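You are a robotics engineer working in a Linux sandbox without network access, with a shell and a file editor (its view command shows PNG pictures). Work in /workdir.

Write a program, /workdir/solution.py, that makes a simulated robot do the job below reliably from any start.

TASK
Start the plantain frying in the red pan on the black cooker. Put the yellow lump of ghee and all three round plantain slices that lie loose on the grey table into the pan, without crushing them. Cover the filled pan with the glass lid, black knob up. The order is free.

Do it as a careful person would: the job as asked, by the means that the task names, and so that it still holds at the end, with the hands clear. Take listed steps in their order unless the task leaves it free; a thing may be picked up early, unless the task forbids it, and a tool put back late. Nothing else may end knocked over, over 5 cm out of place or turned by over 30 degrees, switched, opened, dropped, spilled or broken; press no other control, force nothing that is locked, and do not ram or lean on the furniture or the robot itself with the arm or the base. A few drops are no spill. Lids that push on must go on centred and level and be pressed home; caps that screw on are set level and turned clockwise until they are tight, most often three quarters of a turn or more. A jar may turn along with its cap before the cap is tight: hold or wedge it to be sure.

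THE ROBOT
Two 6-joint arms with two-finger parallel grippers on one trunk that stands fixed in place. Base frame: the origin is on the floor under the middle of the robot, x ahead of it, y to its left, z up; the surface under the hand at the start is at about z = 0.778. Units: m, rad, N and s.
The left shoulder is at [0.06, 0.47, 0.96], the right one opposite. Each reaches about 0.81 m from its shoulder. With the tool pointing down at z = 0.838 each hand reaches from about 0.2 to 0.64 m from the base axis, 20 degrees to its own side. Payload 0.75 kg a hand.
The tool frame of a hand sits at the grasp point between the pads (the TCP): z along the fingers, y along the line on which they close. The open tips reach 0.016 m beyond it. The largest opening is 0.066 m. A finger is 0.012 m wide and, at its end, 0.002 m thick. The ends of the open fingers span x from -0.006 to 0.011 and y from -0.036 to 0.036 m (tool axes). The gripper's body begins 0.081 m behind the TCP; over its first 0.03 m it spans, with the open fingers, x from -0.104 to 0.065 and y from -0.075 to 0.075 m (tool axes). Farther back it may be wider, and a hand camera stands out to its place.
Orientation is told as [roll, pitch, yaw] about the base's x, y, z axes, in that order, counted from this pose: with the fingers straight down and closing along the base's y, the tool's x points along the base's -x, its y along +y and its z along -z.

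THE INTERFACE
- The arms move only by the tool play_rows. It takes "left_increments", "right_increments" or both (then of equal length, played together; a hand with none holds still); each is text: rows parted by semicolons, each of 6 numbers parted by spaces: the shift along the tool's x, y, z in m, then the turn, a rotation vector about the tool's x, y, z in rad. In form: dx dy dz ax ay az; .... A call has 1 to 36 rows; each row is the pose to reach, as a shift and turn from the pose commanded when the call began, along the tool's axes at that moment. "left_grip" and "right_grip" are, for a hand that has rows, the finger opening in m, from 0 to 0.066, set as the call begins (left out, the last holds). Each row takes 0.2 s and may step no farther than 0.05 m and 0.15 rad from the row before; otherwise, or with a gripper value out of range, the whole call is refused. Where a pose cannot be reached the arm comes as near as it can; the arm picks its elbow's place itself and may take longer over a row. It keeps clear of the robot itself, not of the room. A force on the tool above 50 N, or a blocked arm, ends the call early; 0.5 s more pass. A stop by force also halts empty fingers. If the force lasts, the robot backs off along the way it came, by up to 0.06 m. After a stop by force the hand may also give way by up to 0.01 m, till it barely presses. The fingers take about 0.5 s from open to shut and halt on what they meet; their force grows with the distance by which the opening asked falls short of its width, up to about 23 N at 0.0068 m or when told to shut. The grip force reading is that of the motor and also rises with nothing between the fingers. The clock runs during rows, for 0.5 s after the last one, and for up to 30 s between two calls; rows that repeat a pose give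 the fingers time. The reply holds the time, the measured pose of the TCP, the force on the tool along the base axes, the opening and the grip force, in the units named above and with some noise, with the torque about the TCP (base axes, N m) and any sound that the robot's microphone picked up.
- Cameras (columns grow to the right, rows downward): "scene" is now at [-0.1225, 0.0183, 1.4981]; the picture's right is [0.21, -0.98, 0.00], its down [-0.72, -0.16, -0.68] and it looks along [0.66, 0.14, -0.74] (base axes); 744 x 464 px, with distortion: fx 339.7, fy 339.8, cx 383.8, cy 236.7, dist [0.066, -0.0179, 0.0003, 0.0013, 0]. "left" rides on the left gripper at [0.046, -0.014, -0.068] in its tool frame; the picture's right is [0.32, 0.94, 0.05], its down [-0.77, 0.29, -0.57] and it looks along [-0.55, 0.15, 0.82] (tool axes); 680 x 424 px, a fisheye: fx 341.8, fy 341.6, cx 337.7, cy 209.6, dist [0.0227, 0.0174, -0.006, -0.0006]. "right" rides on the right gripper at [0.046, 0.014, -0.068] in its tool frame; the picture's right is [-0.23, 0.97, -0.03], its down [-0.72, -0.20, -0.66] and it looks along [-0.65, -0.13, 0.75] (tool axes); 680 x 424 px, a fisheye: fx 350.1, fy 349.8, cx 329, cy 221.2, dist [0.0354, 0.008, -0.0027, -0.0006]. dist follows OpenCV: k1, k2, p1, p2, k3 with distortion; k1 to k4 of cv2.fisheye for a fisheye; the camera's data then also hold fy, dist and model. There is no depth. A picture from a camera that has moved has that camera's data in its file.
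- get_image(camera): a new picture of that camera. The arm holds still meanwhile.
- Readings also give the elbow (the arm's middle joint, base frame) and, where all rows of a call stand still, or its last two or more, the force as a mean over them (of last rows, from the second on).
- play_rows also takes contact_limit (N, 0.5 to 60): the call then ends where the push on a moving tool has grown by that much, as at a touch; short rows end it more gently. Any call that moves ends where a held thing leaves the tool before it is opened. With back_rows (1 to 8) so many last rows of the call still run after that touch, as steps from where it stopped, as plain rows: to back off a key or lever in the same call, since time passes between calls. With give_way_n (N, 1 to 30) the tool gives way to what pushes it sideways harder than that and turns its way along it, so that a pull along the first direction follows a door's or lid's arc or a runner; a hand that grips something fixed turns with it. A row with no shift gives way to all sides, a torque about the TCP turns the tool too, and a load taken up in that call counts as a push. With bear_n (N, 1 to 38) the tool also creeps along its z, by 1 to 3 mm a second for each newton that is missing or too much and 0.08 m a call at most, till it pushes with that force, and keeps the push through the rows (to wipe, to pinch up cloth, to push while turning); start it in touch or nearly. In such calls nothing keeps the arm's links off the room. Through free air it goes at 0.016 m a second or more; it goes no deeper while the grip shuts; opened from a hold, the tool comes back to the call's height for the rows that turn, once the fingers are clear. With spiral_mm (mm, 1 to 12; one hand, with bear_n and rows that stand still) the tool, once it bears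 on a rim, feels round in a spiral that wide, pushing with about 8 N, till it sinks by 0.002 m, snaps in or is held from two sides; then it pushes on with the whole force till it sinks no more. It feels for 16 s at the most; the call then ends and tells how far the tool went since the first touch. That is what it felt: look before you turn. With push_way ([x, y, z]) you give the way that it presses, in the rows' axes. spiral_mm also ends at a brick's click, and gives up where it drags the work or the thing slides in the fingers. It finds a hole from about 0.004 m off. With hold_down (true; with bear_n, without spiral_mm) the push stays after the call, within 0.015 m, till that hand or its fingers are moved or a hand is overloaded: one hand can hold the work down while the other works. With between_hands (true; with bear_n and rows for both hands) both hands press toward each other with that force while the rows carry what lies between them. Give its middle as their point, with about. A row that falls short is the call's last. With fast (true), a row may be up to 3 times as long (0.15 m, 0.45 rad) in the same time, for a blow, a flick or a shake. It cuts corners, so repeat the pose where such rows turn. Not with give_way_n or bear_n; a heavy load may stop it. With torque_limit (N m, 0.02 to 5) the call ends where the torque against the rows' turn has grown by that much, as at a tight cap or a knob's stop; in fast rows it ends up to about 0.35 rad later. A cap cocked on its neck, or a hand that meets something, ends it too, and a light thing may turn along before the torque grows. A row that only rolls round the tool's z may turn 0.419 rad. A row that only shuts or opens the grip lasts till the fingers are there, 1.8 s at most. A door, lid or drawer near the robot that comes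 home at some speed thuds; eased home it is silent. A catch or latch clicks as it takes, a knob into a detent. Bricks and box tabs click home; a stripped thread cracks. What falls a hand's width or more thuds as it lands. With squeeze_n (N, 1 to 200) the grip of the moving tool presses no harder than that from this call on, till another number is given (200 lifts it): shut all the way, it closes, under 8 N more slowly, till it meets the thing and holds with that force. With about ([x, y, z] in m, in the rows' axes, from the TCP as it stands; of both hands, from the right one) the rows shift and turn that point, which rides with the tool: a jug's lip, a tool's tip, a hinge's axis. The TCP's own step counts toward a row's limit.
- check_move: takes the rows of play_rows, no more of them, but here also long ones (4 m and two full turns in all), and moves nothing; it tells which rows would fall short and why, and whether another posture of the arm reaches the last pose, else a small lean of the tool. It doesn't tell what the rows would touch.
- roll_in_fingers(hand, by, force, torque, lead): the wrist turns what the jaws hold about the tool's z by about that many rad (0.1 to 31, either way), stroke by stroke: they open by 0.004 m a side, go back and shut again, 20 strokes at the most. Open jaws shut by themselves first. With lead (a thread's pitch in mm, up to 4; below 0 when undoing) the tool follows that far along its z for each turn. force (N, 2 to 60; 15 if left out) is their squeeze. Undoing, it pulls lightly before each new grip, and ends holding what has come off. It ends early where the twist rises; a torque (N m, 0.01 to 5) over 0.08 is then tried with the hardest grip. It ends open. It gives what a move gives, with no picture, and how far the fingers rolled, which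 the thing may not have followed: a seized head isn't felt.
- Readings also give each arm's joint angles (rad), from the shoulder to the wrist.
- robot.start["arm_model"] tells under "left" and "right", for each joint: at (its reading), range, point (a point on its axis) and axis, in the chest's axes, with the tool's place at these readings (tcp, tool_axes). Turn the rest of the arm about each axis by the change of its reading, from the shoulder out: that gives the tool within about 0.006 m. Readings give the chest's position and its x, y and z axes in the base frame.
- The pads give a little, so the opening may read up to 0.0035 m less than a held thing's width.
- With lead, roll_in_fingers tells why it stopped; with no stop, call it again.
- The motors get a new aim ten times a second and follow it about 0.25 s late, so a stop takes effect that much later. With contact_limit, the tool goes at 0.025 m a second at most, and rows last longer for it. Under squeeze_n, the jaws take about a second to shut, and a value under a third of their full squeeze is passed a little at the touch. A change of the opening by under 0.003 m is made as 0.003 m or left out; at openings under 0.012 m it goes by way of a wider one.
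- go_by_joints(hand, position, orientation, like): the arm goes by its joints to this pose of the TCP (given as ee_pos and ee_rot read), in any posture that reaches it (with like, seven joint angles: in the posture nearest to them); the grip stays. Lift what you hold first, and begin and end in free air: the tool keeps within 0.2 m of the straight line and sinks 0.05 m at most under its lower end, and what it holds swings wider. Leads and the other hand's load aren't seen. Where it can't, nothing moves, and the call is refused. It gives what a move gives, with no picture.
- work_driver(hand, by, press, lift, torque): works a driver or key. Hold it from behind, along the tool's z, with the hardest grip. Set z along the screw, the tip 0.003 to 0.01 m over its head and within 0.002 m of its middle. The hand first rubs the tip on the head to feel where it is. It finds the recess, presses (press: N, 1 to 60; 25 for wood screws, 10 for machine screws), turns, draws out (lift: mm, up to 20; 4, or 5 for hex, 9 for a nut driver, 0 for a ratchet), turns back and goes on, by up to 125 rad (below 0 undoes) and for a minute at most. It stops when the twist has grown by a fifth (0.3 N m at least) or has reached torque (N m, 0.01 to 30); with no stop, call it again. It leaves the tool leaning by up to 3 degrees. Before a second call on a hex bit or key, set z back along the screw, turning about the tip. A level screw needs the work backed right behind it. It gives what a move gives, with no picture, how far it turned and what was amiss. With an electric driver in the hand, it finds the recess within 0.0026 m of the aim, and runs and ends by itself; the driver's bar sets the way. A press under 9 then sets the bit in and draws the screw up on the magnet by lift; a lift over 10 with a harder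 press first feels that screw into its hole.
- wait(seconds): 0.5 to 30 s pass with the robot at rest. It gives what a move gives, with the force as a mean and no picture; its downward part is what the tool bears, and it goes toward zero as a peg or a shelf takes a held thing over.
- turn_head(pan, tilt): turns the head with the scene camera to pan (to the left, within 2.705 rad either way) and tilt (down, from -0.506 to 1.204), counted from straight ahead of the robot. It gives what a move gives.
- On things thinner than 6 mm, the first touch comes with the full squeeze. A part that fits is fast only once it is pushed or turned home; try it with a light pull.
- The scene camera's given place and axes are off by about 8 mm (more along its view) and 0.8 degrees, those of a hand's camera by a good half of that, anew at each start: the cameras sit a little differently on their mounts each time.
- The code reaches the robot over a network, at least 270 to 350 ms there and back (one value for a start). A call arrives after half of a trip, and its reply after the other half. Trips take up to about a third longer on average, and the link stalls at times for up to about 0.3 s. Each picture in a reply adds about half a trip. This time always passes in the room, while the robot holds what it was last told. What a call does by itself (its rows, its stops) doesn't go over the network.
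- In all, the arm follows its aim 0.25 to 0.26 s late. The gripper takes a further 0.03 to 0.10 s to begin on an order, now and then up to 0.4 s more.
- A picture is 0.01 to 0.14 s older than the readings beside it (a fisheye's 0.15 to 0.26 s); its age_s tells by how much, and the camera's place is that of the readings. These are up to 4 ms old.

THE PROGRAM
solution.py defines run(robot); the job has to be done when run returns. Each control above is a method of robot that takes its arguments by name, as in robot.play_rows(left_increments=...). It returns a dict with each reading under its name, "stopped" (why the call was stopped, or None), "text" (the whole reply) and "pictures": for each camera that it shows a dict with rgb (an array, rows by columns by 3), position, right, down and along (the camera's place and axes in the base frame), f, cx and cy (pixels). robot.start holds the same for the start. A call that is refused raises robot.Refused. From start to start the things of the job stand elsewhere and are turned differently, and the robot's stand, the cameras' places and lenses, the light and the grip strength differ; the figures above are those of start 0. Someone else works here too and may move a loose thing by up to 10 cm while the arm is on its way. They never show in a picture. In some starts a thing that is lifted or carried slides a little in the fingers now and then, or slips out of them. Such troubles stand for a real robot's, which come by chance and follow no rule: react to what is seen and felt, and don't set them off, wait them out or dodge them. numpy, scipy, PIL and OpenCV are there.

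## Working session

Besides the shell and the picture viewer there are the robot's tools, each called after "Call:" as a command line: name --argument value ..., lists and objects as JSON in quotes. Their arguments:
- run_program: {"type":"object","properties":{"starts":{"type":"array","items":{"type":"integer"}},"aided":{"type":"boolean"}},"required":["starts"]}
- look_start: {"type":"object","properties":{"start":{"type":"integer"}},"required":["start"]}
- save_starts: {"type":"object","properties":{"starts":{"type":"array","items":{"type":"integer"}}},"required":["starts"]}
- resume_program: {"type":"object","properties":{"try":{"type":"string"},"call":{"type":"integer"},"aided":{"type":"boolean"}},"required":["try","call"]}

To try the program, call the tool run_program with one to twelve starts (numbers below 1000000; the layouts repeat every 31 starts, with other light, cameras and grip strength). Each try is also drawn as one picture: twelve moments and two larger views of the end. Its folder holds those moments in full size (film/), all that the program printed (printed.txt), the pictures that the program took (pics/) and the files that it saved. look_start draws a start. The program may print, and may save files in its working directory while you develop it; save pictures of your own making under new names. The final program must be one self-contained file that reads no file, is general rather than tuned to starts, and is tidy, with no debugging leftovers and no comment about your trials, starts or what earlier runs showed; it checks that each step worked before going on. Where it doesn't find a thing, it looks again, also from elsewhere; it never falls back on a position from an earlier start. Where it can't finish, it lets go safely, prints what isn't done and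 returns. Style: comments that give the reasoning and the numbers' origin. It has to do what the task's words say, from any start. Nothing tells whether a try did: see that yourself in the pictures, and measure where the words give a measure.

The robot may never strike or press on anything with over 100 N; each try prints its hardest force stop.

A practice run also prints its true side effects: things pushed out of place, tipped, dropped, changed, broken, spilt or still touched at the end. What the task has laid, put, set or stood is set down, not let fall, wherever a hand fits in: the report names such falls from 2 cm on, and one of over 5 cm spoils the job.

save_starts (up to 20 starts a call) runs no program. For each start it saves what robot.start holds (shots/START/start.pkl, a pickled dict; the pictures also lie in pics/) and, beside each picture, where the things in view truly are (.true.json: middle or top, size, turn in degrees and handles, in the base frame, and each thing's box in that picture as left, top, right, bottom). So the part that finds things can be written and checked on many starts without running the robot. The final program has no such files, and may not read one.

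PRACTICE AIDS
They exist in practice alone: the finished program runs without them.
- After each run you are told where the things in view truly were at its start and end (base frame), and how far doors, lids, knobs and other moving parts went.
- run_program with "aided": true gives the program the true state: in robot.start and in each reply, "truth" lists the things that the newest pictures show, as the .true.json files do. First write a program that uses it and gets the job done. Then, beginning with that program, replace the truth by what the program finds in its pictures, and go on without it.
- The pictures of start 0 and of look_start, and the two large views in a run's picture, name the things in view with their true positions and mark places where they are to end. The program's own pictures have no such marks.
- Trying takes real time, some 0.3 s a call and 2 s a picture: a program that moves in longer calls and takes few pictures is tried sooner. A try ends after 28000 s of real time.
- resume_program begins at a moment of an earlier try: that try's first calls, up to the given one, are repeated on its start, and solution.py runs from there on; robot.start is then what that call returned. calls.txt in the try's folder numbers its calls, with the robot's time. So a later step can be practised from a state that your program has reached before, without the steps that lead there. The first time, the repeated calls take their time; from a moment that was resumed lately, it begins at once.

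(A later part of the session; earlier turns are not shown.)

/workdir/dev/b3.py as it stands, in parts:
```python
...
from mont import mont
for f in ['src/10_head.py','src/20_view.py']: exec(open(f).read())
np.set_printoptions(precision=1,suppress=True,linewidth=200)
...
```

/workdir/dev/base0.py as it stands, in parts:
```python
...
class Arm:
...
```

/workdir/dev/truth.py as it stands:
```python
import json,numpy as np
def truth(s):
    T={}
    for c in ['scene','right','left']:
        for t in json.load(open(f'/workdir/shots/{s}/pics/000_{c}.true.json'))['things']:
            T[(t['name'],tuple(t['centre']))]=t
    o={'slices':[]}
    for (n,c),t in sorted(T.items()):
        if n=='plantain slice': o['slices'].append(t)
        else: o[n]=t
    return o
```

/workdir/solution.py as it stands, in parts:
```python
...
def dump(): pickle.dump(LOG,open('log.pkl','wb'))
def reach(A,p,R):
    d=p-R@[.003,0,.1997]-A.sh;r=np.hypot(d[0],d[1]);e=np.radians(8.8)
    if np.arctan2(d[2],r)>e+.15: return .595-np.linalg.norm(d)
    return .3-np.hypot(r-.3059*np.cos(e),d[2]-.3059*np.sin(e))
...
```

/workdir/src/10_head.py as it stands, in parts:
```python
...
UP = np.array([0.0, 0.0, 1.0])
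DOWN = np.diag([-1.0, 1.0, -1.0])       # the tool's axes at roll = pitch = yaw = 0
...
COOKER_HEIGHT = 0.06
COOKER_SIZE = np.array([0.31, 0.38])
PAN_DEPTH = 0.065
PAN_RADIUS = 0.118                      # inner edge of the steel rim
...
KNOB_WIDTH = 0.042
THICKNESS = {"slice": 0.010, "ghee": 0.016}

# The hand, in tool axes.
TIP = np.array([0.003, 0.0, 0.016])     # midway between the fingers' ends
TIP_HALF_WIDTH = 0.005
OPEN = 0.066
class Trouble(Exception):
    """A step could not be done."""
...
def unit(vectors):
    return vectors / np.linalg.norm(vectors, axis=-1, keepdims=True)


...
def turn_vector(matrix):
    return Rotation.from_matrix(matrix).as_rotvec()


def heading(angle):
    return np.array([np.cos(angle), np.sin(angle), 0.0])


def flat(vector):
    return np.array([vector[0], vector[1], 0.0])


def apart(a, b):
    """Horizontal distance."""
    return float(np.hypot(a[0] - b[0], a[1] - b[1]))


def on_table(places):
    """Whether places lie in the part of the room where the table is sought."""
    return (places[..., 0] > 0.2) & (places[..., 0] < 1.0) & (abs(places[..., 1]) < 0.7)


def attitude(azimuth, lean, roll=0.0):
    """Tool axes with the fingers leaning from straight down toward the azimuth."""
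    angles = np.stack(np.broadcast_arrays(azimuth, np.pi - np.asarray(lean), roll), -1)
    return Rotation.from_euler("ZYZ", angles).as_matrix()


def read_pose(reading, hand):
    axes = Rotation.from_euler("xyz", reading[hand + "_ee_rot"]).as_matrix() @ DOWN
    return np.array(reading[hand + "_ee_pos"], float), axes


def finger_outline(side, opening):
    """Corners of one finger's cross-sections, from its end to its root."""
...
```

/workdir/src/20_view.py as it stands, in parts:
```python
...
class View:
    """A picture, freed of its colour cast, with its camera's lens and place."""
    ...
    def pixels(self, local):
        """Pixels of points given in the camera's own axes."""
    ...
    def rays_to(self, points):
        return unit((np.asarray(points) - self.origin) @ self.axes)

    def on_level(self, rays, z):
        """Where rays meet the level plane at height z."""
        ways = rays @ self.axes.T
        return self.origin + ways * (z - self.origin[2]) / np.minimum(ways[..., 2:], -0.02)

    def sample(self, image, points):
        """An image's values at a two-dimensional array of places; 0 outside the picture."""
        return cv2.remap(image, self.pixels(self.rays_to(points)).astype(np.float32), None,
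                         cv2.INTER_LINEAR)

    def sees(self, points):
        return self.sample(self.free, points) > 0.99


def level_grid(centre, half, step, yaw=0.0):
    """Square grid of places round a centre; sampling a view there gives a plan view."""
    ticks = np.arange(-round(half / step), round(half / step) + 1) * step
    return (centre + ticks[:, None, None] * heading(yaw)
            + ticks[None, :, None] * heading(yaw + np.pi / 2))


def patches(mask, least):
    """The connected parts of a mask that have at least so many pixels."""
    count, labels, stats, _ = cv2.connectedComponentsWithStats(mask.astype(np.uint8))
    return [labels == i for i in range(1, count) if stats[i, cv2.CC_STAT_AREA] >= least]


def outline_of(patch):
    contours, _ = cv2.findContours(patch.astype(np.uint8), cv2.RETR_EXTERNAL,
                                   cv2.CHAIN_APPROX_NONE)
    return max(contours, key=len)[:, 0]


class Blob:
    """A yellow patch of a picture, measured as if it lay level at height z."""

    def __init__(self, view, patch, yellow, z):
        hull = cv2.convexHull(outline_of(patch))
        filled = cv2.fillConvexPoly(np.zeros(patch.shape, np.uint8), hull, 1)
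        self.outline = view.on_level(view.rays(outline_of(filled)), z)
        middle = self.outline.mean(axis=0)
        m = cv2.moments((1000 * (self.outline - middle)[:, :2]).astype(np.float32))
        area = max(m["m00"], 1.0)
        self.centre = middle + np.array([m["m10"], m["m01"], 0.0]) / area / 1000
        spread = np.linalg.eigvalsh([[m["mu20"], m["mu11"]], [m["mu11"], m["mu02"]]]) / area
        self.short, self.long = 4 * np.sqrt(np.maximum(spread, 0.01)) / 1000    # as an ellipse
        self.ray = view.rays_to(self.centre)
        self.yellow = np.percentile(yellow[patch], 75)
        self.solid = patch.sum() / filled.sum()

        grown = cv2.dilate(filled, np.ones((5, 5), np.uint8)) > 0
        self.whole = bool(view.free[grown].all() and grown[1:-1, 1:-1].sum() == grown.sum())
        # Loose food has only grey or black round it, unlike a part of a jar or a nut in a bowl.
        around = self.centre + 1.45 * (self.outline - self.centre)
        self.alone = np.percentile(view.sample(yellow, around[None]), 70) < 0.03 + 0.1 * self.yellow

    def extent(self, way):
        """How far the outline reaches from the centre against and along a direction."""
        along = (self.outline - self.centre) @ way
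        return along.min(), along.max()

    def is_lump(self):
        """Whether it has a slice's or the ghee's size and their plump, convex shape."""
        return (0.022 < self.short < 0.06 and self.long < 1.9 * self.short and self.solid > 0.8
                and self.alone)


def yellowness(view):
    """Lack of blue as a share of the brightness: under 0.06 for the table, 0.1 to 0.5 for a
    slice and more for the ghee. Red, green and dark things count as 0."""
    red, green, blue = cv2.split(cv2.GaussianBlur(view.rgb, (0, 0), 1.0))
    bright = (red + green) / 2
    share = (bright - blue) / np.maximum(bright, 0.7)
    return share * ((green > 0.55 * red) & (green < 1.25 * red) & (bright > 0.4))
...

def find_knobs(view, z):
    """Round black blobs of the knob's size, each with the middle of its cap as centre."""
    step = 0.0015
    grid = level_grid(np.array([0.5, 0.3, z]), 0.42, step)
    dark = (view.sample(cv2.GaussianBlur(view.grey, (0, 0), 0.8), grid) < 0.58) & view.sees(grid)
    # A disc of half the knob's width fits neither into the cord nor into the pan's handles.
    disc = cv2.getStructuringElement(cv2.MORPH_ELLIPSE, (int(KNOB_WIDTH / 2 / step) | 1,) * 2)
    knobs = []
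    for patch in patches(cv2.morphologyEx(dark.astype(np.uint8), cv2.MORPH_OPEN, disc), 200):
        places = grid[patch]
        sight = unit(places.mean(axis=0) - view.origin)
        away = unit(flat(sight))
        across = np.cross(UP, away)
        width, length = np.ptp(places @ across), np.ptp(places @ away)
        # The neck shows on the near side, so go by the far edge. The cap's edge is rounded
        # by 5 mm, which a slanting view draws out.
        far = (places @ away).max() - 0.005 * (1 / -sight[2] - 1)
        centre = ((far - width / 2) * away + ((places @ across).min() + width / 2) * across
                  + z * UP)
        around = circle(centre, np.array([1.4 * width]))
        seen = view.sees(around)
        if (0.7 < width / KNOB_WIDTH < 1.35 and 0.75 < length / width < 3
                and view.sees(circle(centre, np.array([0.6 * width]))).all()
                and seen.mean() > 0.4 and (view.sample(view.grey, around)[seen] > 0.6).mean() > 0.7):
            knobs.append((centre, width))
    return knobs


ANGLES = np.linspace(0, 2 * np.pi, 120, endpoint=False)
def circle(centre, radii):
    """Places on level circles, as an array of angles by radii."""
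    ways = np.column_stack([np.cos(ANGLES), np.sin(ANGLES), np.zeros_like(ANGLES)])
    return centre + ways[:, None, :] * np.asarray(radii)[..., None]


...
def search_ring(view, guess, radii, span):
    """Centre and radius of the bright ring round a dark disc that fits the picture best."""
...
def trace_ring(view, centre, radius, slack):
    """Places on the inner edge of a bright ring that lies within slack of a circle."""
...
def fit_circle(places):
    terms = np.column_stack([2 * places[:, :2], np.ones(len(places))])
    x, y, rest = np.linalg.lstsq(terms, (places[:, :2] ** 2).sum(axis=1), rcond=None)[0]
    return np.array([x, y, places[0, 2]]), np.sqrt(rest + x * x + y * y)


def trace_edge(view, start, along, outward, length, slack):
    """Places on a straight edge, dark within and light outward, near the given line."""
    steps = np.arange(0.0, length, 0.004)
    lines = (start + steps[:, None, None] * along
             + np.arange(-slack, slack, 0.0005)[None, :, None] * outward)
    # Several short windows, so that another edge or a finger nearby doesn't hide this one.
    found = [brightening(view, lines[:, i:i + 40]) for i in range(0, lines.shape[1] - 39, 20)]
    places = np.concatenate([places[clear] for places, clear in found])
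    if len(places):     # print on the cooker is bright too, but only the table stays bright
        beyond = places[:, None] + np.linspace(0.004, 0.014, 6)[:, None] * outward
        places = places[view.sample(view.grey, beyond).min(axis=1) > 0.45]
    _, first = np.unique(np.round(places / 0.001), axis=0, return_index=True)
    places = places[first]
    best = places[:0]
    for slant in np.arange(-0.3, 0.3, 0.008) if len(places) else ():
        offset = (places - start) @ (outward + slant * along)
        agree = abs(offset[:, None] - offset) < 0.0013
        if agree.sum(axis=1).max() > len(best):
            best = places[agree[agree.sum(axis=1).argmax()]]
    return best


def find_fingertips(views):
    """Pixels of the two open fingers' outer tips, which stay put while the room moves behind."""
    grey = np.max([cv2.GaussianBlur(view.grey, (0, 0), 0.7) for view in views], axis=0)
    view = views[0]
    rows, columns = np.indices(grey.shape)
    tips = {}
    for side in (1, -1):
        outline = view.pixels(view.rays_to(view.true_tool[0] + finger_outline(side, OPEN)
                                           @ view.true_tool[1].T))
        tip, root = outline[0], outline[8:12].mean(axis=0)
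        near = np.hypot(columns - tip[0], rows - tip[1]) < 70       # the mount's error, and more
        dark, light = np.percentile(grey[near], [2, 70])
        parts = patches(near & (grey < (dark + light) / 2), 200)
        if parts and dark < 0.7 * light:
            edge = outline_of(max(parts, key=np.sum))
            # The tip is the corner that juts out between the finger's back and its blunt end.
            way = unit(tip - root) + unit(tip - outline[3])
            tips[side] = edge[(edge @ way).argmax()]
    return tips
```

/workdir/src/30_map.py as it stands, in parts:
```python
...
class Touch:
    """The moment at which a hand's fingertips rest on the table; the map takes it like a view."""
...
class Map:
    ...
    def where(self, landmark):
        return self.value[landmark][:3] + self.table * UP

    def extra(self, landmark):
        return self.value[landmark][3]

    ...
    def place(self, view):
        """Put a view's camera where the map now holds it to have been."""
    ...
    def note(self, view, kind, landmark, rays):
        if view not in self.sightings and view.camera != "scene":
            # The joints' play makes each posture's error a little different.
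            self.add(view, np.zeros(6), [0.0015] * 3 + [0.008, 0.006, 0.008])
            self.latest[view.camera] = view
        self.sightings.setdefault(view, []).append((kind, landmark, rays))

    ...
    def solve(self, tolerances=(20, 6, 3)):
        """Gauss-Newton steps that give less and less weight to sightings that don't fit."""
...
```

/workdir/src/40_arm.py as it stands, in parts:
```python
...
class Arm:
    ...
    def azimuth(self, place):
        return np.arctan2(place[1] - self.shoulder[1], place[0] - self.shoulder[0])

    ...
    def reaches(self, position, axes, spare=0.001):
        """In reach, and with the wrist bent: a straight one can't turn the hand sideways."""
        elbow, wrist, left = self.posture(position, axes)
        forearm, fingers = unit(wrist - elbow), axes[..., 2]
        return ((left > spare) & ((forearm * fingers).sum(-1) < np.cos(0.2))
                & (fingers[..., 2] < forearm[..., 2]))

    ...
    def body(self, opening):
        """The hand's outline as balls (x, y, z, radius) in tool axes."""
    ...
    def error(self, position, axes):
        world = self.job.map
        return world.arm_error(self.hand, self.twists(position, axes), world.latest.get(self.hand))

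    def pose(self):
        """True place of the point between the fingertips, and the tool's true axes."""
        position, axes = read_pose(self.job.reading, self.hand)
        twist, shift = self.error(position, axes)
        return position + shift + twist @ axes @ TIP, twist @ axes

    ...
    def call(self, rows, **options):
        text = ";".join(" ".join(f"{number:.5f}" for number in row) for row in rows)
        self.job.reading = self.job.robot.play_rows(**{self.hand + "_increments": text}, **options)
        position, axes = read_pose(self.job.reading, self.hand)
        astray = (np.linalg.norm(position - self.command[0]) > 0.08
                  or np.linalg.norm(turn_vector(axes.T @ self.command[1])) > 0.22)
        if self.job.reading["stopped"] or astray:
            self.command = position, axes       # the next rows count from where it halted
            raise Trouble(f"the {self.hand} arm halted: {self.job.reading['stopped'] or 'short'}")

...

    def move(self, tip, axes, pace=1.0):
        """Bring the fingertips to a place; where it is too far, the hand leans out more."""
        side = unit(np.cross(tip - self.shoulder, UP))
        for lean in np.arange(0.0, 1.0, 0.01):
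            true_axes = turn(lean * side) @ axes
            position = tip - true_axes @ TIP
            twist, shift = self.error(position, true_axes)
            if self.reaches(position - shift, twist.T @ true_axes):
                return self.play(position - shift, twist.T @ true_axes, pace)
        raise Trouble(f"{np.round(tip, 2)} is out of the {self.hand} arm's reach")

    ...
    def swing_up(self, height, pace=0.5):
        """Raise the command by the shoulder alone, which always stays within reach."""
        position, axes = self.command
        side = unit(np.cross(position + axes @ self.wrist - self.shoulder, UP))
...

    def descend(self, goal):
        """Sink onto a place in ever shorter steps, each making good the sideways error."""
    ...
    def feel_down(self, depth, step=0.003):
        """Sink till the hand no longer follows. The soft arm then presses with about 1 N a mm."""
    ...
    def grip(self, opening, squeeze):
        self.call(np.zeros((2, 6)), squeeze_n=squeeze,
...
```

```bash
cd /workdir && python - <<'E'
import re
p='src/20_view.py';s=open(p).read()
s=s.replace('''    def sees(self, points):
        return self.sample(self.free, points) > 0.99
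''','''    def sees(self, points):
        return self.sample(self.free, points) > 0.99

    def finger_pixels(self, side):
        position, axes = self.true_tool
        return self.pixels(self.rays_to(position + finger_outline(side, self.opening) @ axes.T))

    def mask_fingers(self):
        self.free[:] = 1
        for side in (1, -1):
            corners = np.rint(self.finger_pixels(side)).astype(np.int32)
            for i in range(0, len(corners) - 4, 4):
                cv2.fillConvexPoly(self.free, cv2.convexHull(corners[i:i + 8]), 0)
        self.free = cv2.erode(self.free, np.ones((9, 9), np.uint8))
''')
a=s.index('class Blob:');b=s.index('def find_knobs')
s=s[:a]+'''class Blob:
    """A yellow patch of a picture, measured as a flat thing on the surface behind it."""

    def __init__(self, view, patch, yellow, surface):
        hull = cv2.convexHull(outline_of(patch))
        filled = cv2.fillConvexPoly(np.zeros(patch.shape, np.uint8), hull, 1)
        rays = view.rays(outline_of(filled))
        self.support, level = surface(view, rays.mean(axis=0))
        self.outline = view.on_level(rays, level + FOOD_MIDDLE)
        middle = self.outline.mean(axis=0)
        m = cv2.moments((1000 * (self.outline - middle)[:, :2]).astype(np.float32))
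        area = max(m["m00"], 1.0)
        self.centre = middle + np.array([m["m10"], m["m01"], 0.0]) / area / 1000
        spread = np.linalg.eigvalsh([[m["mu20"], m["mu11"]], [m["mu11"], m["mu02"]]]) / area
        self.short, self.long = 4 * np.sqrt(np.maximum(spread, 0.01)) / 1000    # as an ellipse
        self.ray = view.rays_to(self.centre)
        self.steepness = unit(view.origin - self.centre)[2]
        self.yellow = np.percentile(yellow[patch], 75)
        self.solid = patch.sum() / filled.sum()

        # Loose food has only grey or black round it, unlike a part of a jar or a nut in a bowl.
        around = (self.centre + 1.45 * (self.outline - self.centre))[None]
        self.alone = np.percentile(view.sample(yellow, around), 70) < 0.03 + 0.1 * self.yellow
        # On the table, black right beside it is the cooker or the pan, which may hide a part.
        cut = self.support == "table" and (
            (view.sample(view.grey, around) < 0.3) & view.sees(around)).mean() > 0.12
        grown = cv2.dilate(filled, np.ones((5, 5), np.uint8)) > 0
        self.whole = not cut and view.free[grown].all() and grown[1:-1, 1:-1].sum() == grown.sum()

    def is_lump(self):
        """Whether it has a slice's or the ghee's size and their plump, convex shape."""
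        return (0.024 < self.short < 0.06 and self.long < 1.9 * self.short and self.solid > 0.8
                and self.alone)


def yellowness(view):
    """Lack of blue as a share of the brightness: under 0.06 for the table, 0.1 to 0.5 for a
    slice and more for the ghee. Red, green and dark things count as 0."""
    red, green, blue = cv2.split(cv2.GaussianBlur(view.rgb, (0, 0), 1.0))
    bright = (red + green) / 2
    share = (bright - blue) / np.maximum(bright, 0.7)
    return share * ((green > 0.55 * red) & (green < 1.25 * red) & (bright > 0.4))


def find_food(view, surface):
    """Yellow blobs no larger than a lump of food; surface names what a ray meets, and its level."""
    yellow = yellowness(view)
    blobs = []
    for patch in patches(yellow > 0.065, 15):
        # A blurred edge truly lies about where the colour has fallen to half.
        cores = patches(patch & (yellow > 0.45 * np.percentile(yellow[patch], 75)), 15)
        blobs += [Blob(view, core, yellow, surface) for core in cores]
    return [blob for blob in blobs
            if blob.long < 0.1 and blob.short > 0.01 and blob.yellow > 0.085
            and on_table(blob.centre)]


'''+s[b:]
s=s.replace('''    view = views[0]
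    rows, columns = np.indices(grey.shape)''','''    rows, columns = np.indices(grey.shape)''')
s=s.replace('''        outline = view.pixels(view.rays_to(view.true_tool[0] + finger_outline(side, OPEN)
                                           @ view.true_tool[1].T))
''','''        outline = views[0].finger_pixels(side)
''')
open(p,'w').write(s)
p='src/10_head.py';s=open(p).read()
s=s.replace('THICKNESS = {"slice": 0.010, "ghee": 0.016}\n','FOOD_MIDDLE = 0.006                     # half the thickness of a slice or of the ghee\nFOOD_RADIUS = 0.022\nPIECES = 4                              # the ghee and three slices\n')
open(p,'w').write(s)
E
cat > src/45_kitchen.py <<'E'
# ---------------------------------------------------------------- what is where

class Food:
    """A piece of food outside the pan."""

    def __init__(self, landmark, blob):
        self.landmark, self.support = landmark, blob.support
        self.shape = blob                   # the sighting from most nearly above
        self.yellows = []                   # its colour in each picture of the hand's camera


class Kitchen(Map):
    """The map, with the things of the job as its landmarks."""

    # The pan's cross-section, as shares of its radius and depth: floor, wall, rim and handle.
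    PAN_PROFILE = np.array([(0.0, 0.06), (0.62, 0.06), (0.85, 0.3), (1.0, 1.0), (1.25, 1.42),
                            (1.39, 1.42)])

    def __init__(self, arms):
        super().__init__(arms)
        self.pan = self.cooker = self.knob = None       # the cooker's is its far right corner
        self.food = []
        self.filling = []                   # places of the food in the pan, from its centre

    def level(self, support):
        top = self.where(self.cooker)[2]
        return {"table": self.table, "cooker": top, "pan": top + 0.004}[support]

    @property
    def safe_height(self):
        """4 cm over the pan's handles, even for a hand that trails its command by 4 cm."""
        return self.table + COOKER_HEIGHT + PAN_DEPTH * self.PAN_PROFILE[-1, 1] + 0.08

    def beside_cooker(self, points):
        """Horizontal distance from the cooker, whose corners are rounded by 15 mm."""
        yaw = self.extra(self.cooker)
        local = (points - self.where(self.cooker)) @ np.column_stack([-heading(yaw),
                                                                      heading(yaw + np.pi / 2)])
        beyond = np.maximum(abs(local - COOKER_SIZE / 2) - COOKER_SIZE / 2 + 0.015, 0)
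        return np.maximum(np.linalg.norm(beyond, axis=-1) - 0.015, 0)

    def surface(self, view, ray):
        """What a piece of food on this ray lies on, and that surface's level."""
        rim = self.where(self.pan)
        if apart(view.on_level(ray, rim[2]), rim) < self.extra(self.pan):
            support = "pan"
        elif self.beside_cooker(view.on_level(ray, self.level("cooker"))) == 0:
            support = "cooker"
        else:
            support = "table"
        return support, self.level(support)

    def clearance(self, points, but=None):
        """Distance of points from cooker, pan and food, each taken as solid down to the table,
        so that a hand which is clear stays clear on its way straight up."""
        def distance(sideways, top):
            return np.hypot(np.maximum(sideways, 0), np.maximum(points[..., 2] - top, 0))

        def radius(centre):
            return np.linalg.norm((points - centre)[..., :2], axis=-1)

        rim, top = self.where(self.pan), self.level("cooker")
        least, out = distance(self.beside_cooker(points), top), radius(rim)
        for share in np.linspace(*self.PAN_PROFILE[[1, -1], 0], 15)[1:]:
            height = top + (rim[2] - top) * np.interp(share, *self.PAN_PROFILE.T)
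            least = np.minimum(least, distance(abs(out - share * self.extra(self.pan)), height))
        lumps = [self.where(food.landmark) for food in self.food if food is not but]
        for lump in lumps + [rim + offset for offset in self.filling]:
            least = np.minimum(least, distance(radius(lump) - FOOD_RADIUS, lump[2] + FOOD_MIDDLE))
        return least

    # Sightings.

    def note_fingertips(self, views):
        """The open fingers' tips, seen by the hand's own camera, show how that camera sits."""
        tips = find_fingertips(views)
        if len(tips) == 2:
            self.note(views[0], "tips", None, views[0].rays([tips[1], tips[-1]]))
            self.solve((200, 20, 6))
        print('tips',tips,self.value[views[0].camera,"mount"]*1000) #dbg
        return len(tips) == 2

    def rim_in(self, view, span):
        """Places on the pan's rim, sought within span of where it was; None if it isn't seen."""
        if self.pan is None:
            guess, radius = np.array([0.47, 0.0, self.table + COOKER_HEIGHT + PAN_DEPTH]), PAN_RADIUS
        else:
            guess, radius = self.where(self.pan), self.extra(self.pan)
        ring = search_ring(view, guess, radius * np.linspace(0.9, 1.1, 11), span)
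        places = trace_ring(view, *ring, 0.01)
        print('  rim',view.camera,len(places),*( [fit_circle(places)[0]-guess,'%.4f'%fit_circle(places)[1]] if len(places)>5 else [])) #dbg
        return places if len(places) > 0.3 * len(ANGLES) else None

    def note_pan(self, view, doubt):
        """Enter the rim. If it is farther off than the camera can err, the pan has been moved."""
        places = self.rim_in(view, 0.25 if self.pan is None else 0.13)
        if places is None:
            return False
        centre = fit_circle(places)[0]
        if self.pan is None:
            self.pan = self.landmark(centre, COOKER_HEIGHT + PAN_DEPTH, 0.004, PAN_RADIUS, 0.004)
        elif apart(centre, self.where(self.pan)) > doubt:
            print('  PAN MOVED') #dbg
            height, radius = self.value[self.pan][2:]
            self.pan = self.landmark(centre, height, 0.001, radius, 0.001)
        self.note(view, "ring", self.pan, view.rays_to(places))
        return True

    def find_cooker(self, view):
        """Trace the right and the far edge of the black top that the pan stands on."""
        middle = flat(self.where(self.pan)) + (self.table + COOKER_HEIGHT) * UP
        ahead, left = heading(0.0), heading(np.pi / 2)
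        right = trace_edge(view, middle - 0.16 * (ahead + left), ahead, -left, 0.32, 0.12)
        if len(right) < 20:
            return False
        yaw = np.arctan(np.polyfit(right[:, 0], right[:, 1], 1)[0])
        ahead, left = heading(yaw), heading(yaw + np.pi / 2)
        start = middle + 0.16 * ahead + (right.mean(axis=0) - middle) @ left * left
        far = trace_edge(view, start, left, ahead, COOKER_SIZE[1], 0.1, 0.04)
        if len(far) < 10:
            return False
        corner = start + (far.mean(axis=0) - start) @ ahead * ahead
        self.cooker = self.landmark(corner, COOKER_HEIGHT, 0.002, yaw, 0.1)
        return True

    def note_cooker(self, view, doubt):
        corner, yaw = self.where(self.cooker), self.extra(self.cooker)
        ahead, left = heading(yaw), heading(yaw + np.pi / 2)
        for kind, along, outward, length in (("far edge", left, ahead, COOKER_SIZE[1]),
                                             ("right edge", -ahead, -left, COOKER_SIZE[0])):
            # From outside, the cooker's side shows, and the outline is its foot instead.
            if (view.origin - corner) @ outward < -0.01:
                places = trace_edge(view, corner, along, outward, length, doubt + 0.01, 0.15)
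                if len(places) >= 10:
                    self.note(view, kind, self.cooker, view.rays_to(places))

    def note_food(self, view, doubt):
        """Enter the loose food that a view shows whole; gives the blob of each piece seen."""
        blobs = [blob for blob in find_food(view, self.surface)
                 if blob.whole and blob.support != "pan"]
        seen = {}
        if blobs and self.food:
            places = np.array([self.where(food.landmark) for food in self.food])
            gaps = (np.array([blob.centre for blob in blobs]) - places[:, None]) * [1, 1, 0]
            # The camera's error shifts all pieces alike, by no more than doubt.
            shifts = [np.zeros(3)] + [gap for gap in gaps.reshape(-1, 3) if gap @ gap < doubt ** 2]
            shift = min(shifts, key=lambda s: 0.2 * np.linalg.norm(s) + np.minimum(
                np.linalg.norm(gaps - s, axis=2).min(axis=1), 0.015).sum())
            for food, misses in zip(self.food, np.linalg.norm(gaps - shift, axis=2)):
                if misses.min() < 0.012 and blobs[misses.argmin()] not in seen.values():
                    seen[food] = blobs[misses.argmin()]
            print('  food shift',shift*1000,'matched',len(seen),'of',len(self.food)) #dbg
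        for blob in blobs:
            if blob.is_lump() and blob not in seen.values():
                landmark = self.landmark(blob.centre, blob.centre[2] - self.table, 0.002)
                self.food.append(Food(landmark, blob))
                seen[self.food[-1]] = blob
                print('  new food',view.camera,blob.support,blob.centre,'%.0f/%.0f y%.2f'%(blob.short*1e3,blob.long*1e3,blob.yellow)) #dbg
        for food, blob in seen.items():
            self.note(view, "point", food.landmark, blob.ray)
            if view.camera != "scene":
                if not food.yellows or blob.steepness > food.shape.steepness:
                    food.shape = blob
                food.yellows.append(blob.yellow)
        return seen


E
python - <<'E'
p='/workdir/src/20_view.py';s=open(p).read()
s=s.replace('''def trace_edge(view, start, along, outward, length, slack):
    """Places on a straight edge, dark within and light outward, near the given line."""''','''def trace_edge(view, start, along, outward, length, slack, skew):
    """Places on a straight edge, dark within and light outward, within slack and skew of a line."""''')
s=s.replace("np.arange(-0.3, 0.3, 0.008)","np.arange(-skew, skew, 0.008)")
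open(p,'w').write(s)
p='/workdir/src/45_kitchen.py';s=open(p).read()
s=s.replace("ahead, -left, 0.32, 0.12)","ahead, -left, 0.32, 0.12, 0.35)")
open(p,'w').write(s)
E
cat > dev/c2.py <<'E'
import sys,glob,pickle,time,os,types
sys.path.insert(0,'/workdir/dev')
from truth import truth
for f in sorted(glob.glob('src/[1-4]*.py')): exec(open(f).read())
np.set_printoptions(precision=3,suppress=True,linewidth=200)
for s in [1,2,3,5,7,14,16,20]:
    L=pickle.load(open(f'runs/007_start{s}/log.pkl','rb'));T=truth(s);ck=T['induction cooker'];z0=ck['foot_top_z'][0]
    F=np.array([T['ghee lump']['centre']]+[t['centre'] for t in T['slices']]);yaw=np.radians(ck['yaw'])
    cor=np.array(ck['centre'])+.155*heading(yaw)+.1915*heading(yaw-np.pi/2)+[0,0,.03]
    job=types.SimpleNamespace(reading=L[0]);arms={h:Arm(job,h) for h in('left','right')};K=Kitchen(arms);job.map=K
    def view(i,c):
        v=View(c,L[i]['pictures'][c],L[i]);K.place(v)
        if c!='scene':v.mask_fingers()
        return v
    t=time.time();pr=print
    if len(sys.argv)<2: print=lambda *a:None
    K.note_fingertips([view(i,'right') for i in (0,2,3)])
    v=view(1,'scene');a=K.note_pan(v,.05);b=K.find_cooker(v);K.note_cooker(v,.01);K.note_food(v,.05);K.solve()
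    c0=K.where(K.cooker)-cor
    for i in (6,2,3,4):
        v=view(i,'right')
        if i==6:K.note_pan(v,.05);K.solve();
        K.note_food(v,.04);K.solve();K.note_cooker(v,.01);K.solve()
    print=pr
    print(s,a,b,'t %.1f'%(time.time()-t),'table %.4f'%(K.table-z0),'corner',c0,K.where(K.cooker)-cor,'yaw %.3f'%(K.extra(K.cooker)-yaw),'pan',K.where(K.pan)-[*T['red kadai pan']['centre'][:2],z0+.125],'%.4f'%K.extra(K.pan))
    for f in K.food:
        p=K.where(f.landmark);i=np.linalg.norm(F-p,axis=1).argmin();print('    ',i,p-F[i],np.array(f.yellows),'%.0f/%.0f'%(f.shape.short*1e3,f.shape.long*1e3))
E
python dev/c2.py
```

```text
1 True True t 1.1 table -0.0002 corner [ 0.005 -0.005 -0.002] [ 0.008 -0.012 -0.   ] yaw -0.028 pan [ 0.012 -0.006  0.001] 0.1193
     2 [ 0.01  -0.013  0.   ] [0.405 0.388 0.404 0.387] 39/43
     1 [ 0.008 -0.013  0.   ] [0.489 0.482 0.487] 39/47
     3 [ 0.011 -0.015  0.   ] [0.354 0.346 0.349 0.325] 36/42
     0 [ 0.011 -0.012 -0.001] [0.755 0.749] 41/53
2 True True t 1.2 table 0.0042 corner [ 0.002  0.017 -0.001] [-0.005  0.007  0.004] yaw 0.000 pan [-0.005  0.004  0.005] 0.1173
     2 [-0.003  0.008  0.004] [0.288 0.269 0.289 0.288] 40/45
     1 [-0.002  0.007  0.004] [0.357 0.355 0.365] 40/48
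     3 [-0.005  0.006  0.005] [0.263 0.255 0.261 0.26 ] 38/45
     0 [-0.004  0.008  0.003] [0.666 0.639] 42/54
     3 [0.294 0.167 0.005] [0.428 0.435] 46/86
3 True True t 1.1 table 0.0016 corner [-0.002  0.012 -0.004] [-0.008  0.002  0.001] yaw -0.008 pan [-0.009  0.001  0.006] 0.1164
     3 [-0.006  0.002  0.001] [0.337 0.345 0.328] 36/43
     2 [-0.006  0.003  0.002] [0.363 0.388 0.393 0.383] 38/44
     1 [-0.005  0.003  0.001] [0.413 0.434 0.447] 38/48
     0 [-0.005  0.007 -0.001] [0.638] 39/57
5 True True t 1.1 table 0.0020 corner [ 0.006 -0.    -0.008] [-0.001 -0.002  0.002] yaw -0.005 pan [-0.    -0.004  0.005] 0.1160
     2 [ 0.    -0.002  0.002] [0.316 0.32  0.328 0.317] 38/43
     1 [-0.    -0.003  0.001] [0.394 0.401] 38/46
     3 [-0.001 -0.004  0.002] [0.28  0.273 0.281 0.269] 37/42
     0 [ 0.    -0.002  0.   ] [0.712 0.676] 41/53
7 True True t 1.1 table 0.0064 corner [ 0.009 -0.002  0.003] [-0.002 -0.002  0.006] yaw -0.005 pan [-0.    -0.003  0.008] 0.1169
     2 [-0.001 -0.     0.007] [0.265 0.256 0.26  0.246] 38/42
     1 [ 0.    -0.     0.007] [0.324 0.303 0.313] 37/43
     3 [-0.002 -0.002  0.007] [0.232 0.21  0.216 0.21 ] 35/42
     0 [-0.001 -0.001  0.006] [0.658 0.562] 41/51
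14 True True t 1.1 table 0.0030 corner [-0.007 -0.008  0.001] [-0.005 -0.003  0.003] yaw -0.013 pan [-0.004 -0.002  0.006] 0.1178
     2 [-0.003 -0.003  0.003] [0.358 0.327 0.348 0.347] 39/44
     1 [-0.003 -0.004  0.003] [0.438 0.418 0.433 0.426] 39/49
     3 [-0.003 -0.004  0.002] [0.318 0.294 0.311 0.314] 36/46
     0 [-0.002 -0.002  0.001] [0.645 0.611] 41/53
16 True True t 1.0 table 0.0031 corner [0.003 0.007 0.006] [ 0.004 -0.005  0.003] yaw -0.009 pan [ 0.006 -0.004  0.004] 0.1184
     2 [ 0.006 -0.004  0.004] [0.371 0.35  0.352 0.358] 39/44
     1 [ 0.008 -0.004  0.002] [0.432 0.414 0.418] 38/48
     3 [ 0.006 -0.005  0.004] [0.311 0.324 0.309] 36/45
     0 [0.007 0.003 0.   ] [0.632] 41/63
20 True True t 1.2 table 0.0053 corner [ 0.014 -0.01  -0.004] [ 0.004 -0.001  0.005] yaw -0.001 pan [ 0.004 -0.002  0.007] 0.1170
     2 [ 0.004 -0.003  0.006] [0.373 0.374 0.378 0.376] 38/42
     1 [ 0.004 -0.003  0.005] [0.437 0.417 0.424] 38/45
     0 [ 0.004 -0.002  0.005] [0.793 0.775 0.787 0.724] 41/53
     3 [ 0.003 -0.004  0.006] [0.304 0.275 0.281 0.291] 37/42
```

```bash
cd /workdir && ls src dev/build.sh 2>&1; sed -i 's/        return (0.024 < self.short < 0.06 and self.long < 1.9 \* self.short and self.solid > 0.8$/        return (self.short > 0.024 and self.long < min(1.9 * self.short, 0.072) and self.solid > 0.8/' src/20_view.py
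cat > src/50_job.py <<'E'
# ---------------------------------------------------------------- the job

class Job:
    BACK = 0.06         # the last look is taken from this far back along the fingers
    OVER = 0.04         # the last approach comes straight down from this height

    def __init__(self, robot):
        self.robot, self.reading = robot, robot.start
        self.left, self.right = Arm(self, "left"), Arm(self, "right")
        self.map = Kitchen({"left": self.left, "right": self.right})
        self.backdrops = {hand: [self.view_of(hand, robot.start)] for hand in ("left", "right")}
        self.ghee_yellow = None             # food of a deeper yellow than this is the ghee
        self.covered = False

    # Looking.

    def view_of(self, camera, reply):
        view = View(camera, reply["pictures"][camera], self.reading)
        self.map.place(view)
        return view

    def look(self, camera):
        view = self.view_of(camera, self.robot.get_image(camera=camera))
        if camera in self.backdrops and view.opening > OPEN - 0.002:
            self.backdrops[camera].append(view)
            if len(self.backdrops[camera]) > 2 and self.map.note_fingertips(self.backdrops[camera]):
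                del self.backdrops[camera]
                self.map.place(view)
        if camera != "scene":
            view.mask_fingers()
        return view

    def look_at(self, arm, target, distance, swing=0.0, lean=0.0):
        """Picture a target just clear of the fingertips, with the hand at a safe height."""
        sight = unit(np.array([-0.36, 0.0, 1.0]))
        for more in np.arange(0.0, 1.2, 0.03):
            axes = attitude(arm.azimuth(target) + swing, lean + more)
            for farther in np.arange(0.0, 0.3, 0.01):
                tip = target - axes @ (arm.lens + (distance + farther) * sight - TIP)
                if tip[2] > self.map.safe_height - 0.03:
                    break
            if arm.reaches(tip - axes @ TIP, axes, 0.015):
                self.travel(arm, tip, axes)
                return self.look(arm.hand)
        raise Trouble(f"the {arm.hand} hand can't be pointed at {np.round(target, 2)}")

    # Moving about.

    def rise(self, arm, pace=1.0):
        """Straight up to the safe height; the first part by the shoulder, at any reach."""
        if arm.tip[2] < self.map.table + 0.05:
            arm.swing_up(0.09, min(pace, 0.5))
        tip, axes = arm.pose()
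        if tip[2] < self.map.safe_height - 0.045:
            arm.move(flat(tip) + self.map.safe_height * UP, axes, pace)

    def travel(self, arm, tip, axes, pace=1.0):
        """Up, across over everything, and down."""
        self.rise(arm, pace)
        if tip[2] < self.map.safe_height:
            arm.move(flat(tip) + self.map.safe_height * UP, axes, pace)
        arm.move(tip, axes, pace)

    def park(self, arm):
        """High in front of its own shoulder, where the hand hides nothing from the head."""
        self.rise(arm)
        arm.move(arm.shoulder * [1, 0.94, 1] + [0.25, 0, 0.24], attitude(0.0, 0.1))
        arm.resync()

    def easiest(self, arm, tips, axes, costs, opening, floor, but=None):
        """Index of the pose that best trades its cost against room round the hand."""
        positions = tips - axes @ TIP
        usable = np.flatnonzero(arm.reaches(positions - arm.wrist_error(), axes, 0.003))
        if not len(usable):
            raise Trouble(f"{np.round(tips[0], 2)} is out of the {arm.hand} arm's reach")
        balls = arm.body(opening)
        best, least, room = None, np.inf, 0.0
        for batch in np.array_split(usable[costs[usable].argsort()], len(usable) // 400 + 1):
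            if costs[batch[0]] > least:
                break
            points = positions[batch, None] + balls[:, :3] @ axes[batch].transpose(0, 2, 1)
            # The fingers go right down and are placed exactly, so they need little room.
            fingers = balls[:, 2] > -0.04
            rooms = np.minimum(self.map.clearance(points, but) * (1 + fingers),
                               points[..., 2] - floor + fingers) - balls[:, 3]
            rooms = rooms.min(axis=1)
            totals = costs[batch] + 4 * np.maximum(1 - rooms / 0.02, 0) ** 2
            if totals.min() < least:
                best, least, room = batch[totals.argmin()], totals.min(), rooms[totals.argmin()]
        print('  easiest cost %.2f room %.4f'%(least,room)) #dbg
        if room <= 0:
            raise Trouble(f"the hand has no room at {np.round(tips[best], 2)}")
        return best

    # The survey.

    def survey_cooker(self):
        for arm in (self.left, self.right):
            self.park(arm)
            self.look(arm.hand)
        for pan, tilt in ((0.0, 0.8), (-0.25, 0.7), (0.25, 0.9)):
            self.reading = self.robot.turn_head(pan=pan, tilt=tilt)
            view = self.look("scene")
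            if self.map.note_pan(view, 0.03) and self.map.find_cooker(view):
                break
        else:
            view = self.look_at(self.right, np.array([0.47, 0.0, self.map.table]), 0.4)
            if not (self.map.note_pan(view, 0.05) and self.map.find_cooker(view)):
                raise Trouble("the pan and the cooker were not found")
        self.map.note_cooker(view, 0.01)
        self.map.solve()

    def count_filling(self):
        """Look into the pan from above and note what lies in it."""
        world = self.map
        view = self.look_at(self.right, world.where(world.pan) - 0.02 * UP, 0.27)
        world.note_pan(view, 0.05)
        world.solve()
        world.place(view)
        world.note_cooker(view, 0.015)
        world.solve()
        self.note_filling(view)

    def note_filling(self, view):
        world = self.map
        world.filling = [blob.centre - world.where(world.pan)
                         for blob in find_food(view, world.surface)
                         if blob.support == "pan" and blob.long > 0.024]
        print('  filling',np.array(world.filling)) #dbg

    def survey_food(self):
        """Map the food that is not in the pan; a piece counts once the hand has seen it twice."""
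        world, arm = self.map, self.right
        self.park(arm)
        world.food = []
        view = self.look("scene")
        world.note_pan(view, 0.006)
        world.note_food(view, 0.0)
        world.solve()
        self.count_filling()
        wanted = PIECES - len(world.filling)
        if wanted <= 0:
            return
        hints = [world.where(food.landmark) for food in world.food]
        hints = [hint for hint in hints if apart(hint, arm.shoulder) < 0.9]
        # What the head doesn't see lies behind the cooker, so the hand looks there too.
        hidden = flat(world.where(world.cooker)) + [0.07, 0.04, world.table]
        target = np.mean(hints + [hidden] * 3, axis=0)
        views = [((0, 0), 0.0, 0.0), ((0, 0), 0.8, 0.3), ((0, 0.02), -0.3, 0.15),
                 ((0, 0.1), 0.5, 0.1), ((-0.05, -0.12), 0.0, 0.0), ((-0.15, 0), 0.3, 0.0)]
        found = []
        for count, (offset, swing, lean) in enumerate(views, 1):
            view = self.look_at(arm, target + [*offset, 0], 0.3, swing, lean)
            world.note_food(view, 0.04)
            world.solve()
            world.place(view)
            world.note_cooker(view, 0.01)
            world.solve()
            found = [food for food in world.food if len(food.yellows) > 1
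                     and apart(world.where(food.landmark), arm.shoulder) < 0.9]
            if count > 2 and len(found) >= wanted:
                break
        found.sort(key=lambda food: apart(world.where(food.landmark), target))
        world.food = found[:wanted]
        if self.ghee_yellow is None and len(world.food) == PIECES:
            self.ghee_yellow = np.mean(sorted(np.median(food.yellows) for food in world.food)[-2:])
        report(self,'survey') #dbg

    # The food.

    def is_ghee(self, food):
        return np.median(food.yellows) > (self.ghee_yellow or 0.55)

    def plan_grasp(self, food):
        """Tool axes, and the fingertips' place as an offset from the point under the food."""
        arm, centre = self.right, self.map.where(food.landmark)
        floor = self.map.level(food.support)
        swing, lean, roll, ahead, aside = (grid.ravel() for grid in np.meshgrid(
            np.arange(-0.9, 1.3, 0.06), np.arange(0.0, 0.92, 0.035), np.arange(-2, 3) * 0.07,
            (0.002, -0.003, -0.008), (-0.005, 0.0, 0.005)))
        axes = attitude(arm.azimuth(centre) + swing, lean, roll)
        across = unit(axes[:, :, 1] * [1, 1, 0])
        widths = np.ptp(across @ food.shape.outline[::3].T, axis=1)
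        # The lower corner of the lower finger is to rest on the surface.
        height = TIP_HALF_WIDTH * abs(axes[:, 2, 0]) + OPEN / 2 * abs(axes[:, 2, 1])
        offsets = (ahead[:, None] * np.cross(across, UP) + aside[:, None] * across
                   + height[:, None] * UP)
        spare = (OPEN - widths) / 2 - abs(aside)
        costs = (lean + 0.7 * abs(swing) + 0.5 * abs(roll) + 8 * abs(axes[:, 2, 1])
                 + ((0.002 - ahead) / 0.009) ** 2 + abs(aside) / 0.015
                 + 3 * np.maximum(1 - spare / 0.011, 0) ** 2)
        best = self.easiest(arm, flat(centre) + floor * UP + offsets, axes, costs, OPEN, floor, food)
        print('  plan swing %.2f lean %.2f roll %.2f ahead %.3f aside %.3f width %.3f'%(swing[best],lean[best],roll[best],ahead[best],aside[best],widths[best])) #dbg
        return axes[best], offsets[best]

    def holds_food(self, lump):
        """Whether the hand's camera sees yellow where the food sits in the hand (tool axes)."""
        view = self.look("right")
        position, axes = view.true_tool
        spots = position + (lump + level_grid(np.zeros(3), 0.012, 0.003)) @ axes.T
        seen = view.sees(spots)
        share = (view.sample(yellowness(view), spots)[seen] > 0.085).sum() / max(seen.sum(), 1)
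        print('  holds: share %.2f opening %.4f'%(share,self.right.opening)) #dbg
        return share > 0.3

    def pick(self, food):
        """Lift one piece; gives the hand's attitude at the grasp and the piece's place in it."""
        world, arm = self.map, self.right

        def foot():
            return flat(world.where(food.landmark)) + world.level(food.support) * UP

        axes, offset = self.plan_grasp(food)
        arm.grip(OPEN, 200)
        self.travel(arm, foot() + offset - self.BACK * axes[:, 2], axes)
        view = self.look("right")
        blob = world.note_food(view, 0.0, False).get(food)
        if blob is None:
            raise Trouble("a piece of food is no longer where it was")
        world.solve()
        report(self,'hover') #dbg
        # Measured square to the line of sight, the piece's thickness doesn't add to its width.
        sight, rays = world.where(food.landmark) - view.origin, blob.outline - view.origin
        width = np.ptp(rays @ axes[:, 1] / (rays @ sight)) * (sight @ sight)

        arm.move(foot() + offset + self.OVER * UP, axes, 0.5)
        soft = self.is_ghee(food)
        print('  width %.4f soft %s'%(width,soft)) #dbg
        if soft or food.support == "cooker":    # nothing may press on the cooker's keys
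            arm.descend(foot() + offset + 0.003 * UP)
        else:
            arm.descend(foot() + offset + 0.005 * UP)
            if arm.feel_down(0.021):
                print('  touch at',arm.tip-foot()-offset) #dbg
                world.note(Touch("right", self.reading), "touch", None, None)
                arm.swing_up(0.010)             # tips that press on the table can't slide
                world.solve()
        print('  before grip',arm.tip-foot()-offset); self.look('right') #dbg
        # The ghee yields even to the lightest grip, so there the opening has to stop the fingers.
        arm.grip(*((width - 0.005, 1.0) if soft else (width - 0.009, 1.8)))
        tip, axes = arm.pose()
        lump = TIP + (world.where(food.landmark) - tip) @ axes * [1, 0, 1]
        print('  gripped',arm.tip-foot()-offset,'opening',arm.opening,'lump',lump); self.look('right') #dbg
        arm.swing_up(0.07, 0.3)
        if not self.holds_food(lump):
            raise Trouble("the fingers missed a piece of food")
        world.food.remove(food)
        return axes, lump

    def plan_laying(self, grasp, lump):
        """A free spot in the pan where the hand can keep the piece nearly level."""
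        world, arm = self.map, self.right
        middle = flat(world.where(world.pan)) + world.level("pan") * UP
        spots = np.concatenate([circle(middle, [0.022, 0.044])[::10].reshape(-1, 3), [middle]])
        index, swing, lean = (grid.ravel() for grid in np.meshgrid(
            np.arange(len(spots)), np.arange(-0.6, 0.7, 0.2), np.arange(0.0, 0.92, 0.05)))
        axes, spots = attitude(arm.azimuth(middle) + swing, lean), spots[index]
        tilt = np.arccos(np.minimum((axes @ grasp[2])[:, 2], 1))
        # Its lower edge stays 3 mm over the floor, so that it is never pressed on it.
        tips = spots + (FOOD_MIDDLE + 0.003 + FOOD_RADIUS * np.sin(tilt))[:, None] * UP
        tips += axes @ (TIP - lump)
        tips[:, 2] = np.maximum(tips[:, 2], middle[2] + 0.006)
        # Spots on the near side are used first: later the hand would have to pass over them.
        costs = (2 * tilt + 0.5 * abs(swing) + 6 * (spots - middle) @ heading(arm.azimuth(middle))
                 - 20 * np.linalg.norm(spots - middle, axis=1))
        for offset in world.filling:
            gaps = np.linalg.norm((spots - middle - offset)[:, :2], axis=1)
            costs += 30 * np.maximum(1 - gaps / (2 * FOOD_RADIUS + 0.016), 0) ** 2
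        best = self.easiest(arm, tips, axes, costs, arm.opening + 0.016, middle[2])
        print('  lay at',spots[best]-middle,'swing %.2f lean %.2f tilt %.2f'%(swing[best],lean[best],tilt[best])) #dbg
        return tips[best], axes[best], spots[best] + FOOD_MIDDLE * UP - world.where(world.pan)

    def lay(self, grasp, lump):
        world, arm = self.map, self.right
        self.rise(arm, 0.5)
        pan = None
        while pan != world.pan:                 # once more if the pan was moved meanwhile
            pan = world.pan
            tip, axes, spot = self.plan_laying(grasp, lump)
            arm.move(flat(tip) + (world.safe_height - 0.02) * UP, axes, 0.5)
            world.note_pan(self.look("scene"), 0.006)
            world.solve()
        if not self.holds_food(lump):
            raise Trouble("a piece of food slipped out of the fingers")
        arm.move(tip + self.OVER * UP, axes, 0.5)
        arm.descend(tip)
        print('  release at',arm.tip-tip); self.look('right') #dbg
        arm.grip(arm.opening + 0.016, 200)
        self.rise(arm, 0.6)
        if self.holds_food(lump):
            raise Trouble("a piece of food sticks to the fingers")
        world.filling.append(spot)

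    def fill_pan(self):
        world = self.map
        for _ in range(6):
            self.survey_food()
            try:
                while world.food:
                    # Near pieces first, since the hand's camera passes low over their places.
                    self.lay(*self.pick(min(world.food, key=lambda food: (
                        self.is_ghee(food), apart(world.where(food.landmark), self.right.shoulder)))))
            except Trouble as trouble:
                print(f"Looking again: {trouble}.")
                continue
            self.right.grip(OPEN, 200)
            self.count_filling()
            if len(world.filling) >= PIECES:
                return

    def do(self):
        self.survey_cooker()
        self.fill_pan()
        self.park(self.right)


def run(robot):
    Job(robot).do()
E
python - <<'E'
p='/workdir/src/45_kitchen.py';s=open(p).read()
s=s.replace("def note_food(self, view, doubt):","def note_food(self, view, doubt, discover=True):").replace("if blob.is_lump() and blob not in seen.values():","if discover and blob.is_lump() and blob not in seen.values():")
open(p,'w').write(s)
p='/workdir/src/40_arm.py';s=open(p).read()
s=s.replace('''    def pose(self):
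''','''    def wrist_error(self):
        position, axes = read_pose(self.job.reading, self.hand)
        twist, shift = self.error(position, axes)
        return shift + (twist - np.eye(3)) @ axes @ self.wrist

    def pose(self):
''')
s=s.replace('''    def move(self, tip''','''    def resync(self):
        """Rows count from the last command, which drifts where one falls short; this sets it anew."""
        position, axes = self.command
        self.job.reading = self.job.robot.go_by_joints(
            hand=self.hand, position=position.tolist(),
            orientation=Rotation.from_matrix(axes @ DOWN).as_euler("xyz").tolist(),
            like=[float(angle) for angle in self.job.reading[self.hand + "_joint angles"]])

    def move(self, tip''')
s=s.replace('''        astray = (''','''        trace('%.1f'%self.job.reading['clock'],self.hand[0],len(rows),'cmd',self.command[0],'err',np.round(1000*(position-self.command[0]),1),np.round(np.degrees(turn_vector(axes@self.command[1].T)),1),'F',self.job.reading[self.hand+'_force'],'w',self.opening,self.job.reading[self.hand+'_grasp_force'],'q',self.job.reading[self.hand+'_joint angles'],self.job.reading['stopped']) #dbg
        astray = (''')
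open(p,'w').write(s.rstrip('\n')+'\n\n\n')
E
cat > dev/wrap.py <<'E'

# ---- development wrapper
import builtins,pickle,traceback
np.set_printoptions(precision=4,suppress=True,linewidth=220)
_F=open('trace.txt','w');_LOG=[];_T={};_N=[0]
def trace(*a): builtins.print('      .',*a,file=_F,flush=True)
def print(*a):
    builtins.print(*a,file=_F,flush=True)
    if isinstance(a[0],str) and a[0][:1].isupper(): builtins.print(*a)
class _Robot:
    def __init__(s,r): s.r=r;s.start=r.start;s.Refused=r.Refused;_LOG.append(('start',{},r.start));s.tr(r.start)
    def tr(s,r):
        for t in r.get('truth') or []:
            k=t['name']
            if k=='plantain slice':
                near=[q for q in _T if q.startswith(k) and apart(_T[q]['centre'],t['centre'])<.02];k=near[0] if near else k+str(len(_T))
            _T[k]=t
    def __getattr__(s,n):
        def f(**k):
            r=getattr(s.r,n)(**k);_LOG.append((n,k,r));s.tr(r)
            if n=='get_image':_N[0]+=1;builtins.print('  [pic %d call %d %s]'%(_N[0],len(_LOG)-1,k['camera']),file=_F,flush=True)
            return r
        return f
def report(job,tag):
    K=job.map;o=[]
    if 'induction cooker' in _T:
        ck=_T['induction cooker'];z0=ck['foot_top_z'][0];yaw=np.radians(ck['yaw']);cor=np.array(ck['centre'])+.155*heading(yaw)+.1915*heading(yaw-np.pi/2)+[0,0,.03]
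        r=lambda v:np.round(1000*np.array(v),1)
        o+=['table',r(K.table-z0),'corner',r(K.where(K.cooker)-cor),'pan',r(K.where(K.pan)-[*_T['red kadai pan']['centre'][:2],z0+.125])]
        F=np.array([t['centre'] for k,t in _T.items() if k.startswith('plantain s') or k=='ghee lump'])
        for f in K.food:
            p=K.where(f.landmark);o+=[r(p-F[np.linalg.norm(F-p,axis=1).argmin()])]
        if K.knob is not None and 'glass pan lid' in _T: o+=['knob',r(K.where(K.knob)-_T['glass pan lid']['handles'][0])]
    print('  report',tag,*o)
_run=run
def run(robot):
    try: _run(_Robot(robot))
    except Exception: print('Crash',traceback.format_exc())
    finally: pickle.dump(_LOG,open('log.pkl','wb'))
E
cat > dev/build.sh <<'E'
#!/bin/bash
cd /workdir
if [ "$1" = dev ]; then cat src/*.py dev/wrap.py $2 > solution.py; else cat src/*.py | grep -v '#dbg$' > solution.py; fi
python -m py_compile solution.py && wc -l solution.py
E
chmod +x dev/build.sh; dev/build.sh dev; tail -c 200 src/10_head.py | cat -A | tail -4; tail -c 100 src/20_view.py | cat -A | tail -4;  tail -c 100 src/30_map.py | cat -A | tail -4
```

```text
ls: cannot access 'dev/build.sh': No such file or directory
src:
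10_head.py
20_view.py
30_map.py
40_arm.py
45_kitchen.py
1235 solution.py
                     for z, x, half, thickness in sections$
                     for sign in (1, -1) for depth in (thickness, 0.0)])$
$
$
            tips[side] = edge[(edge @ way).argmax()]$
    return tips$
$
$
        for view in self.sightings:$
            self.place(view)$
$
$
```

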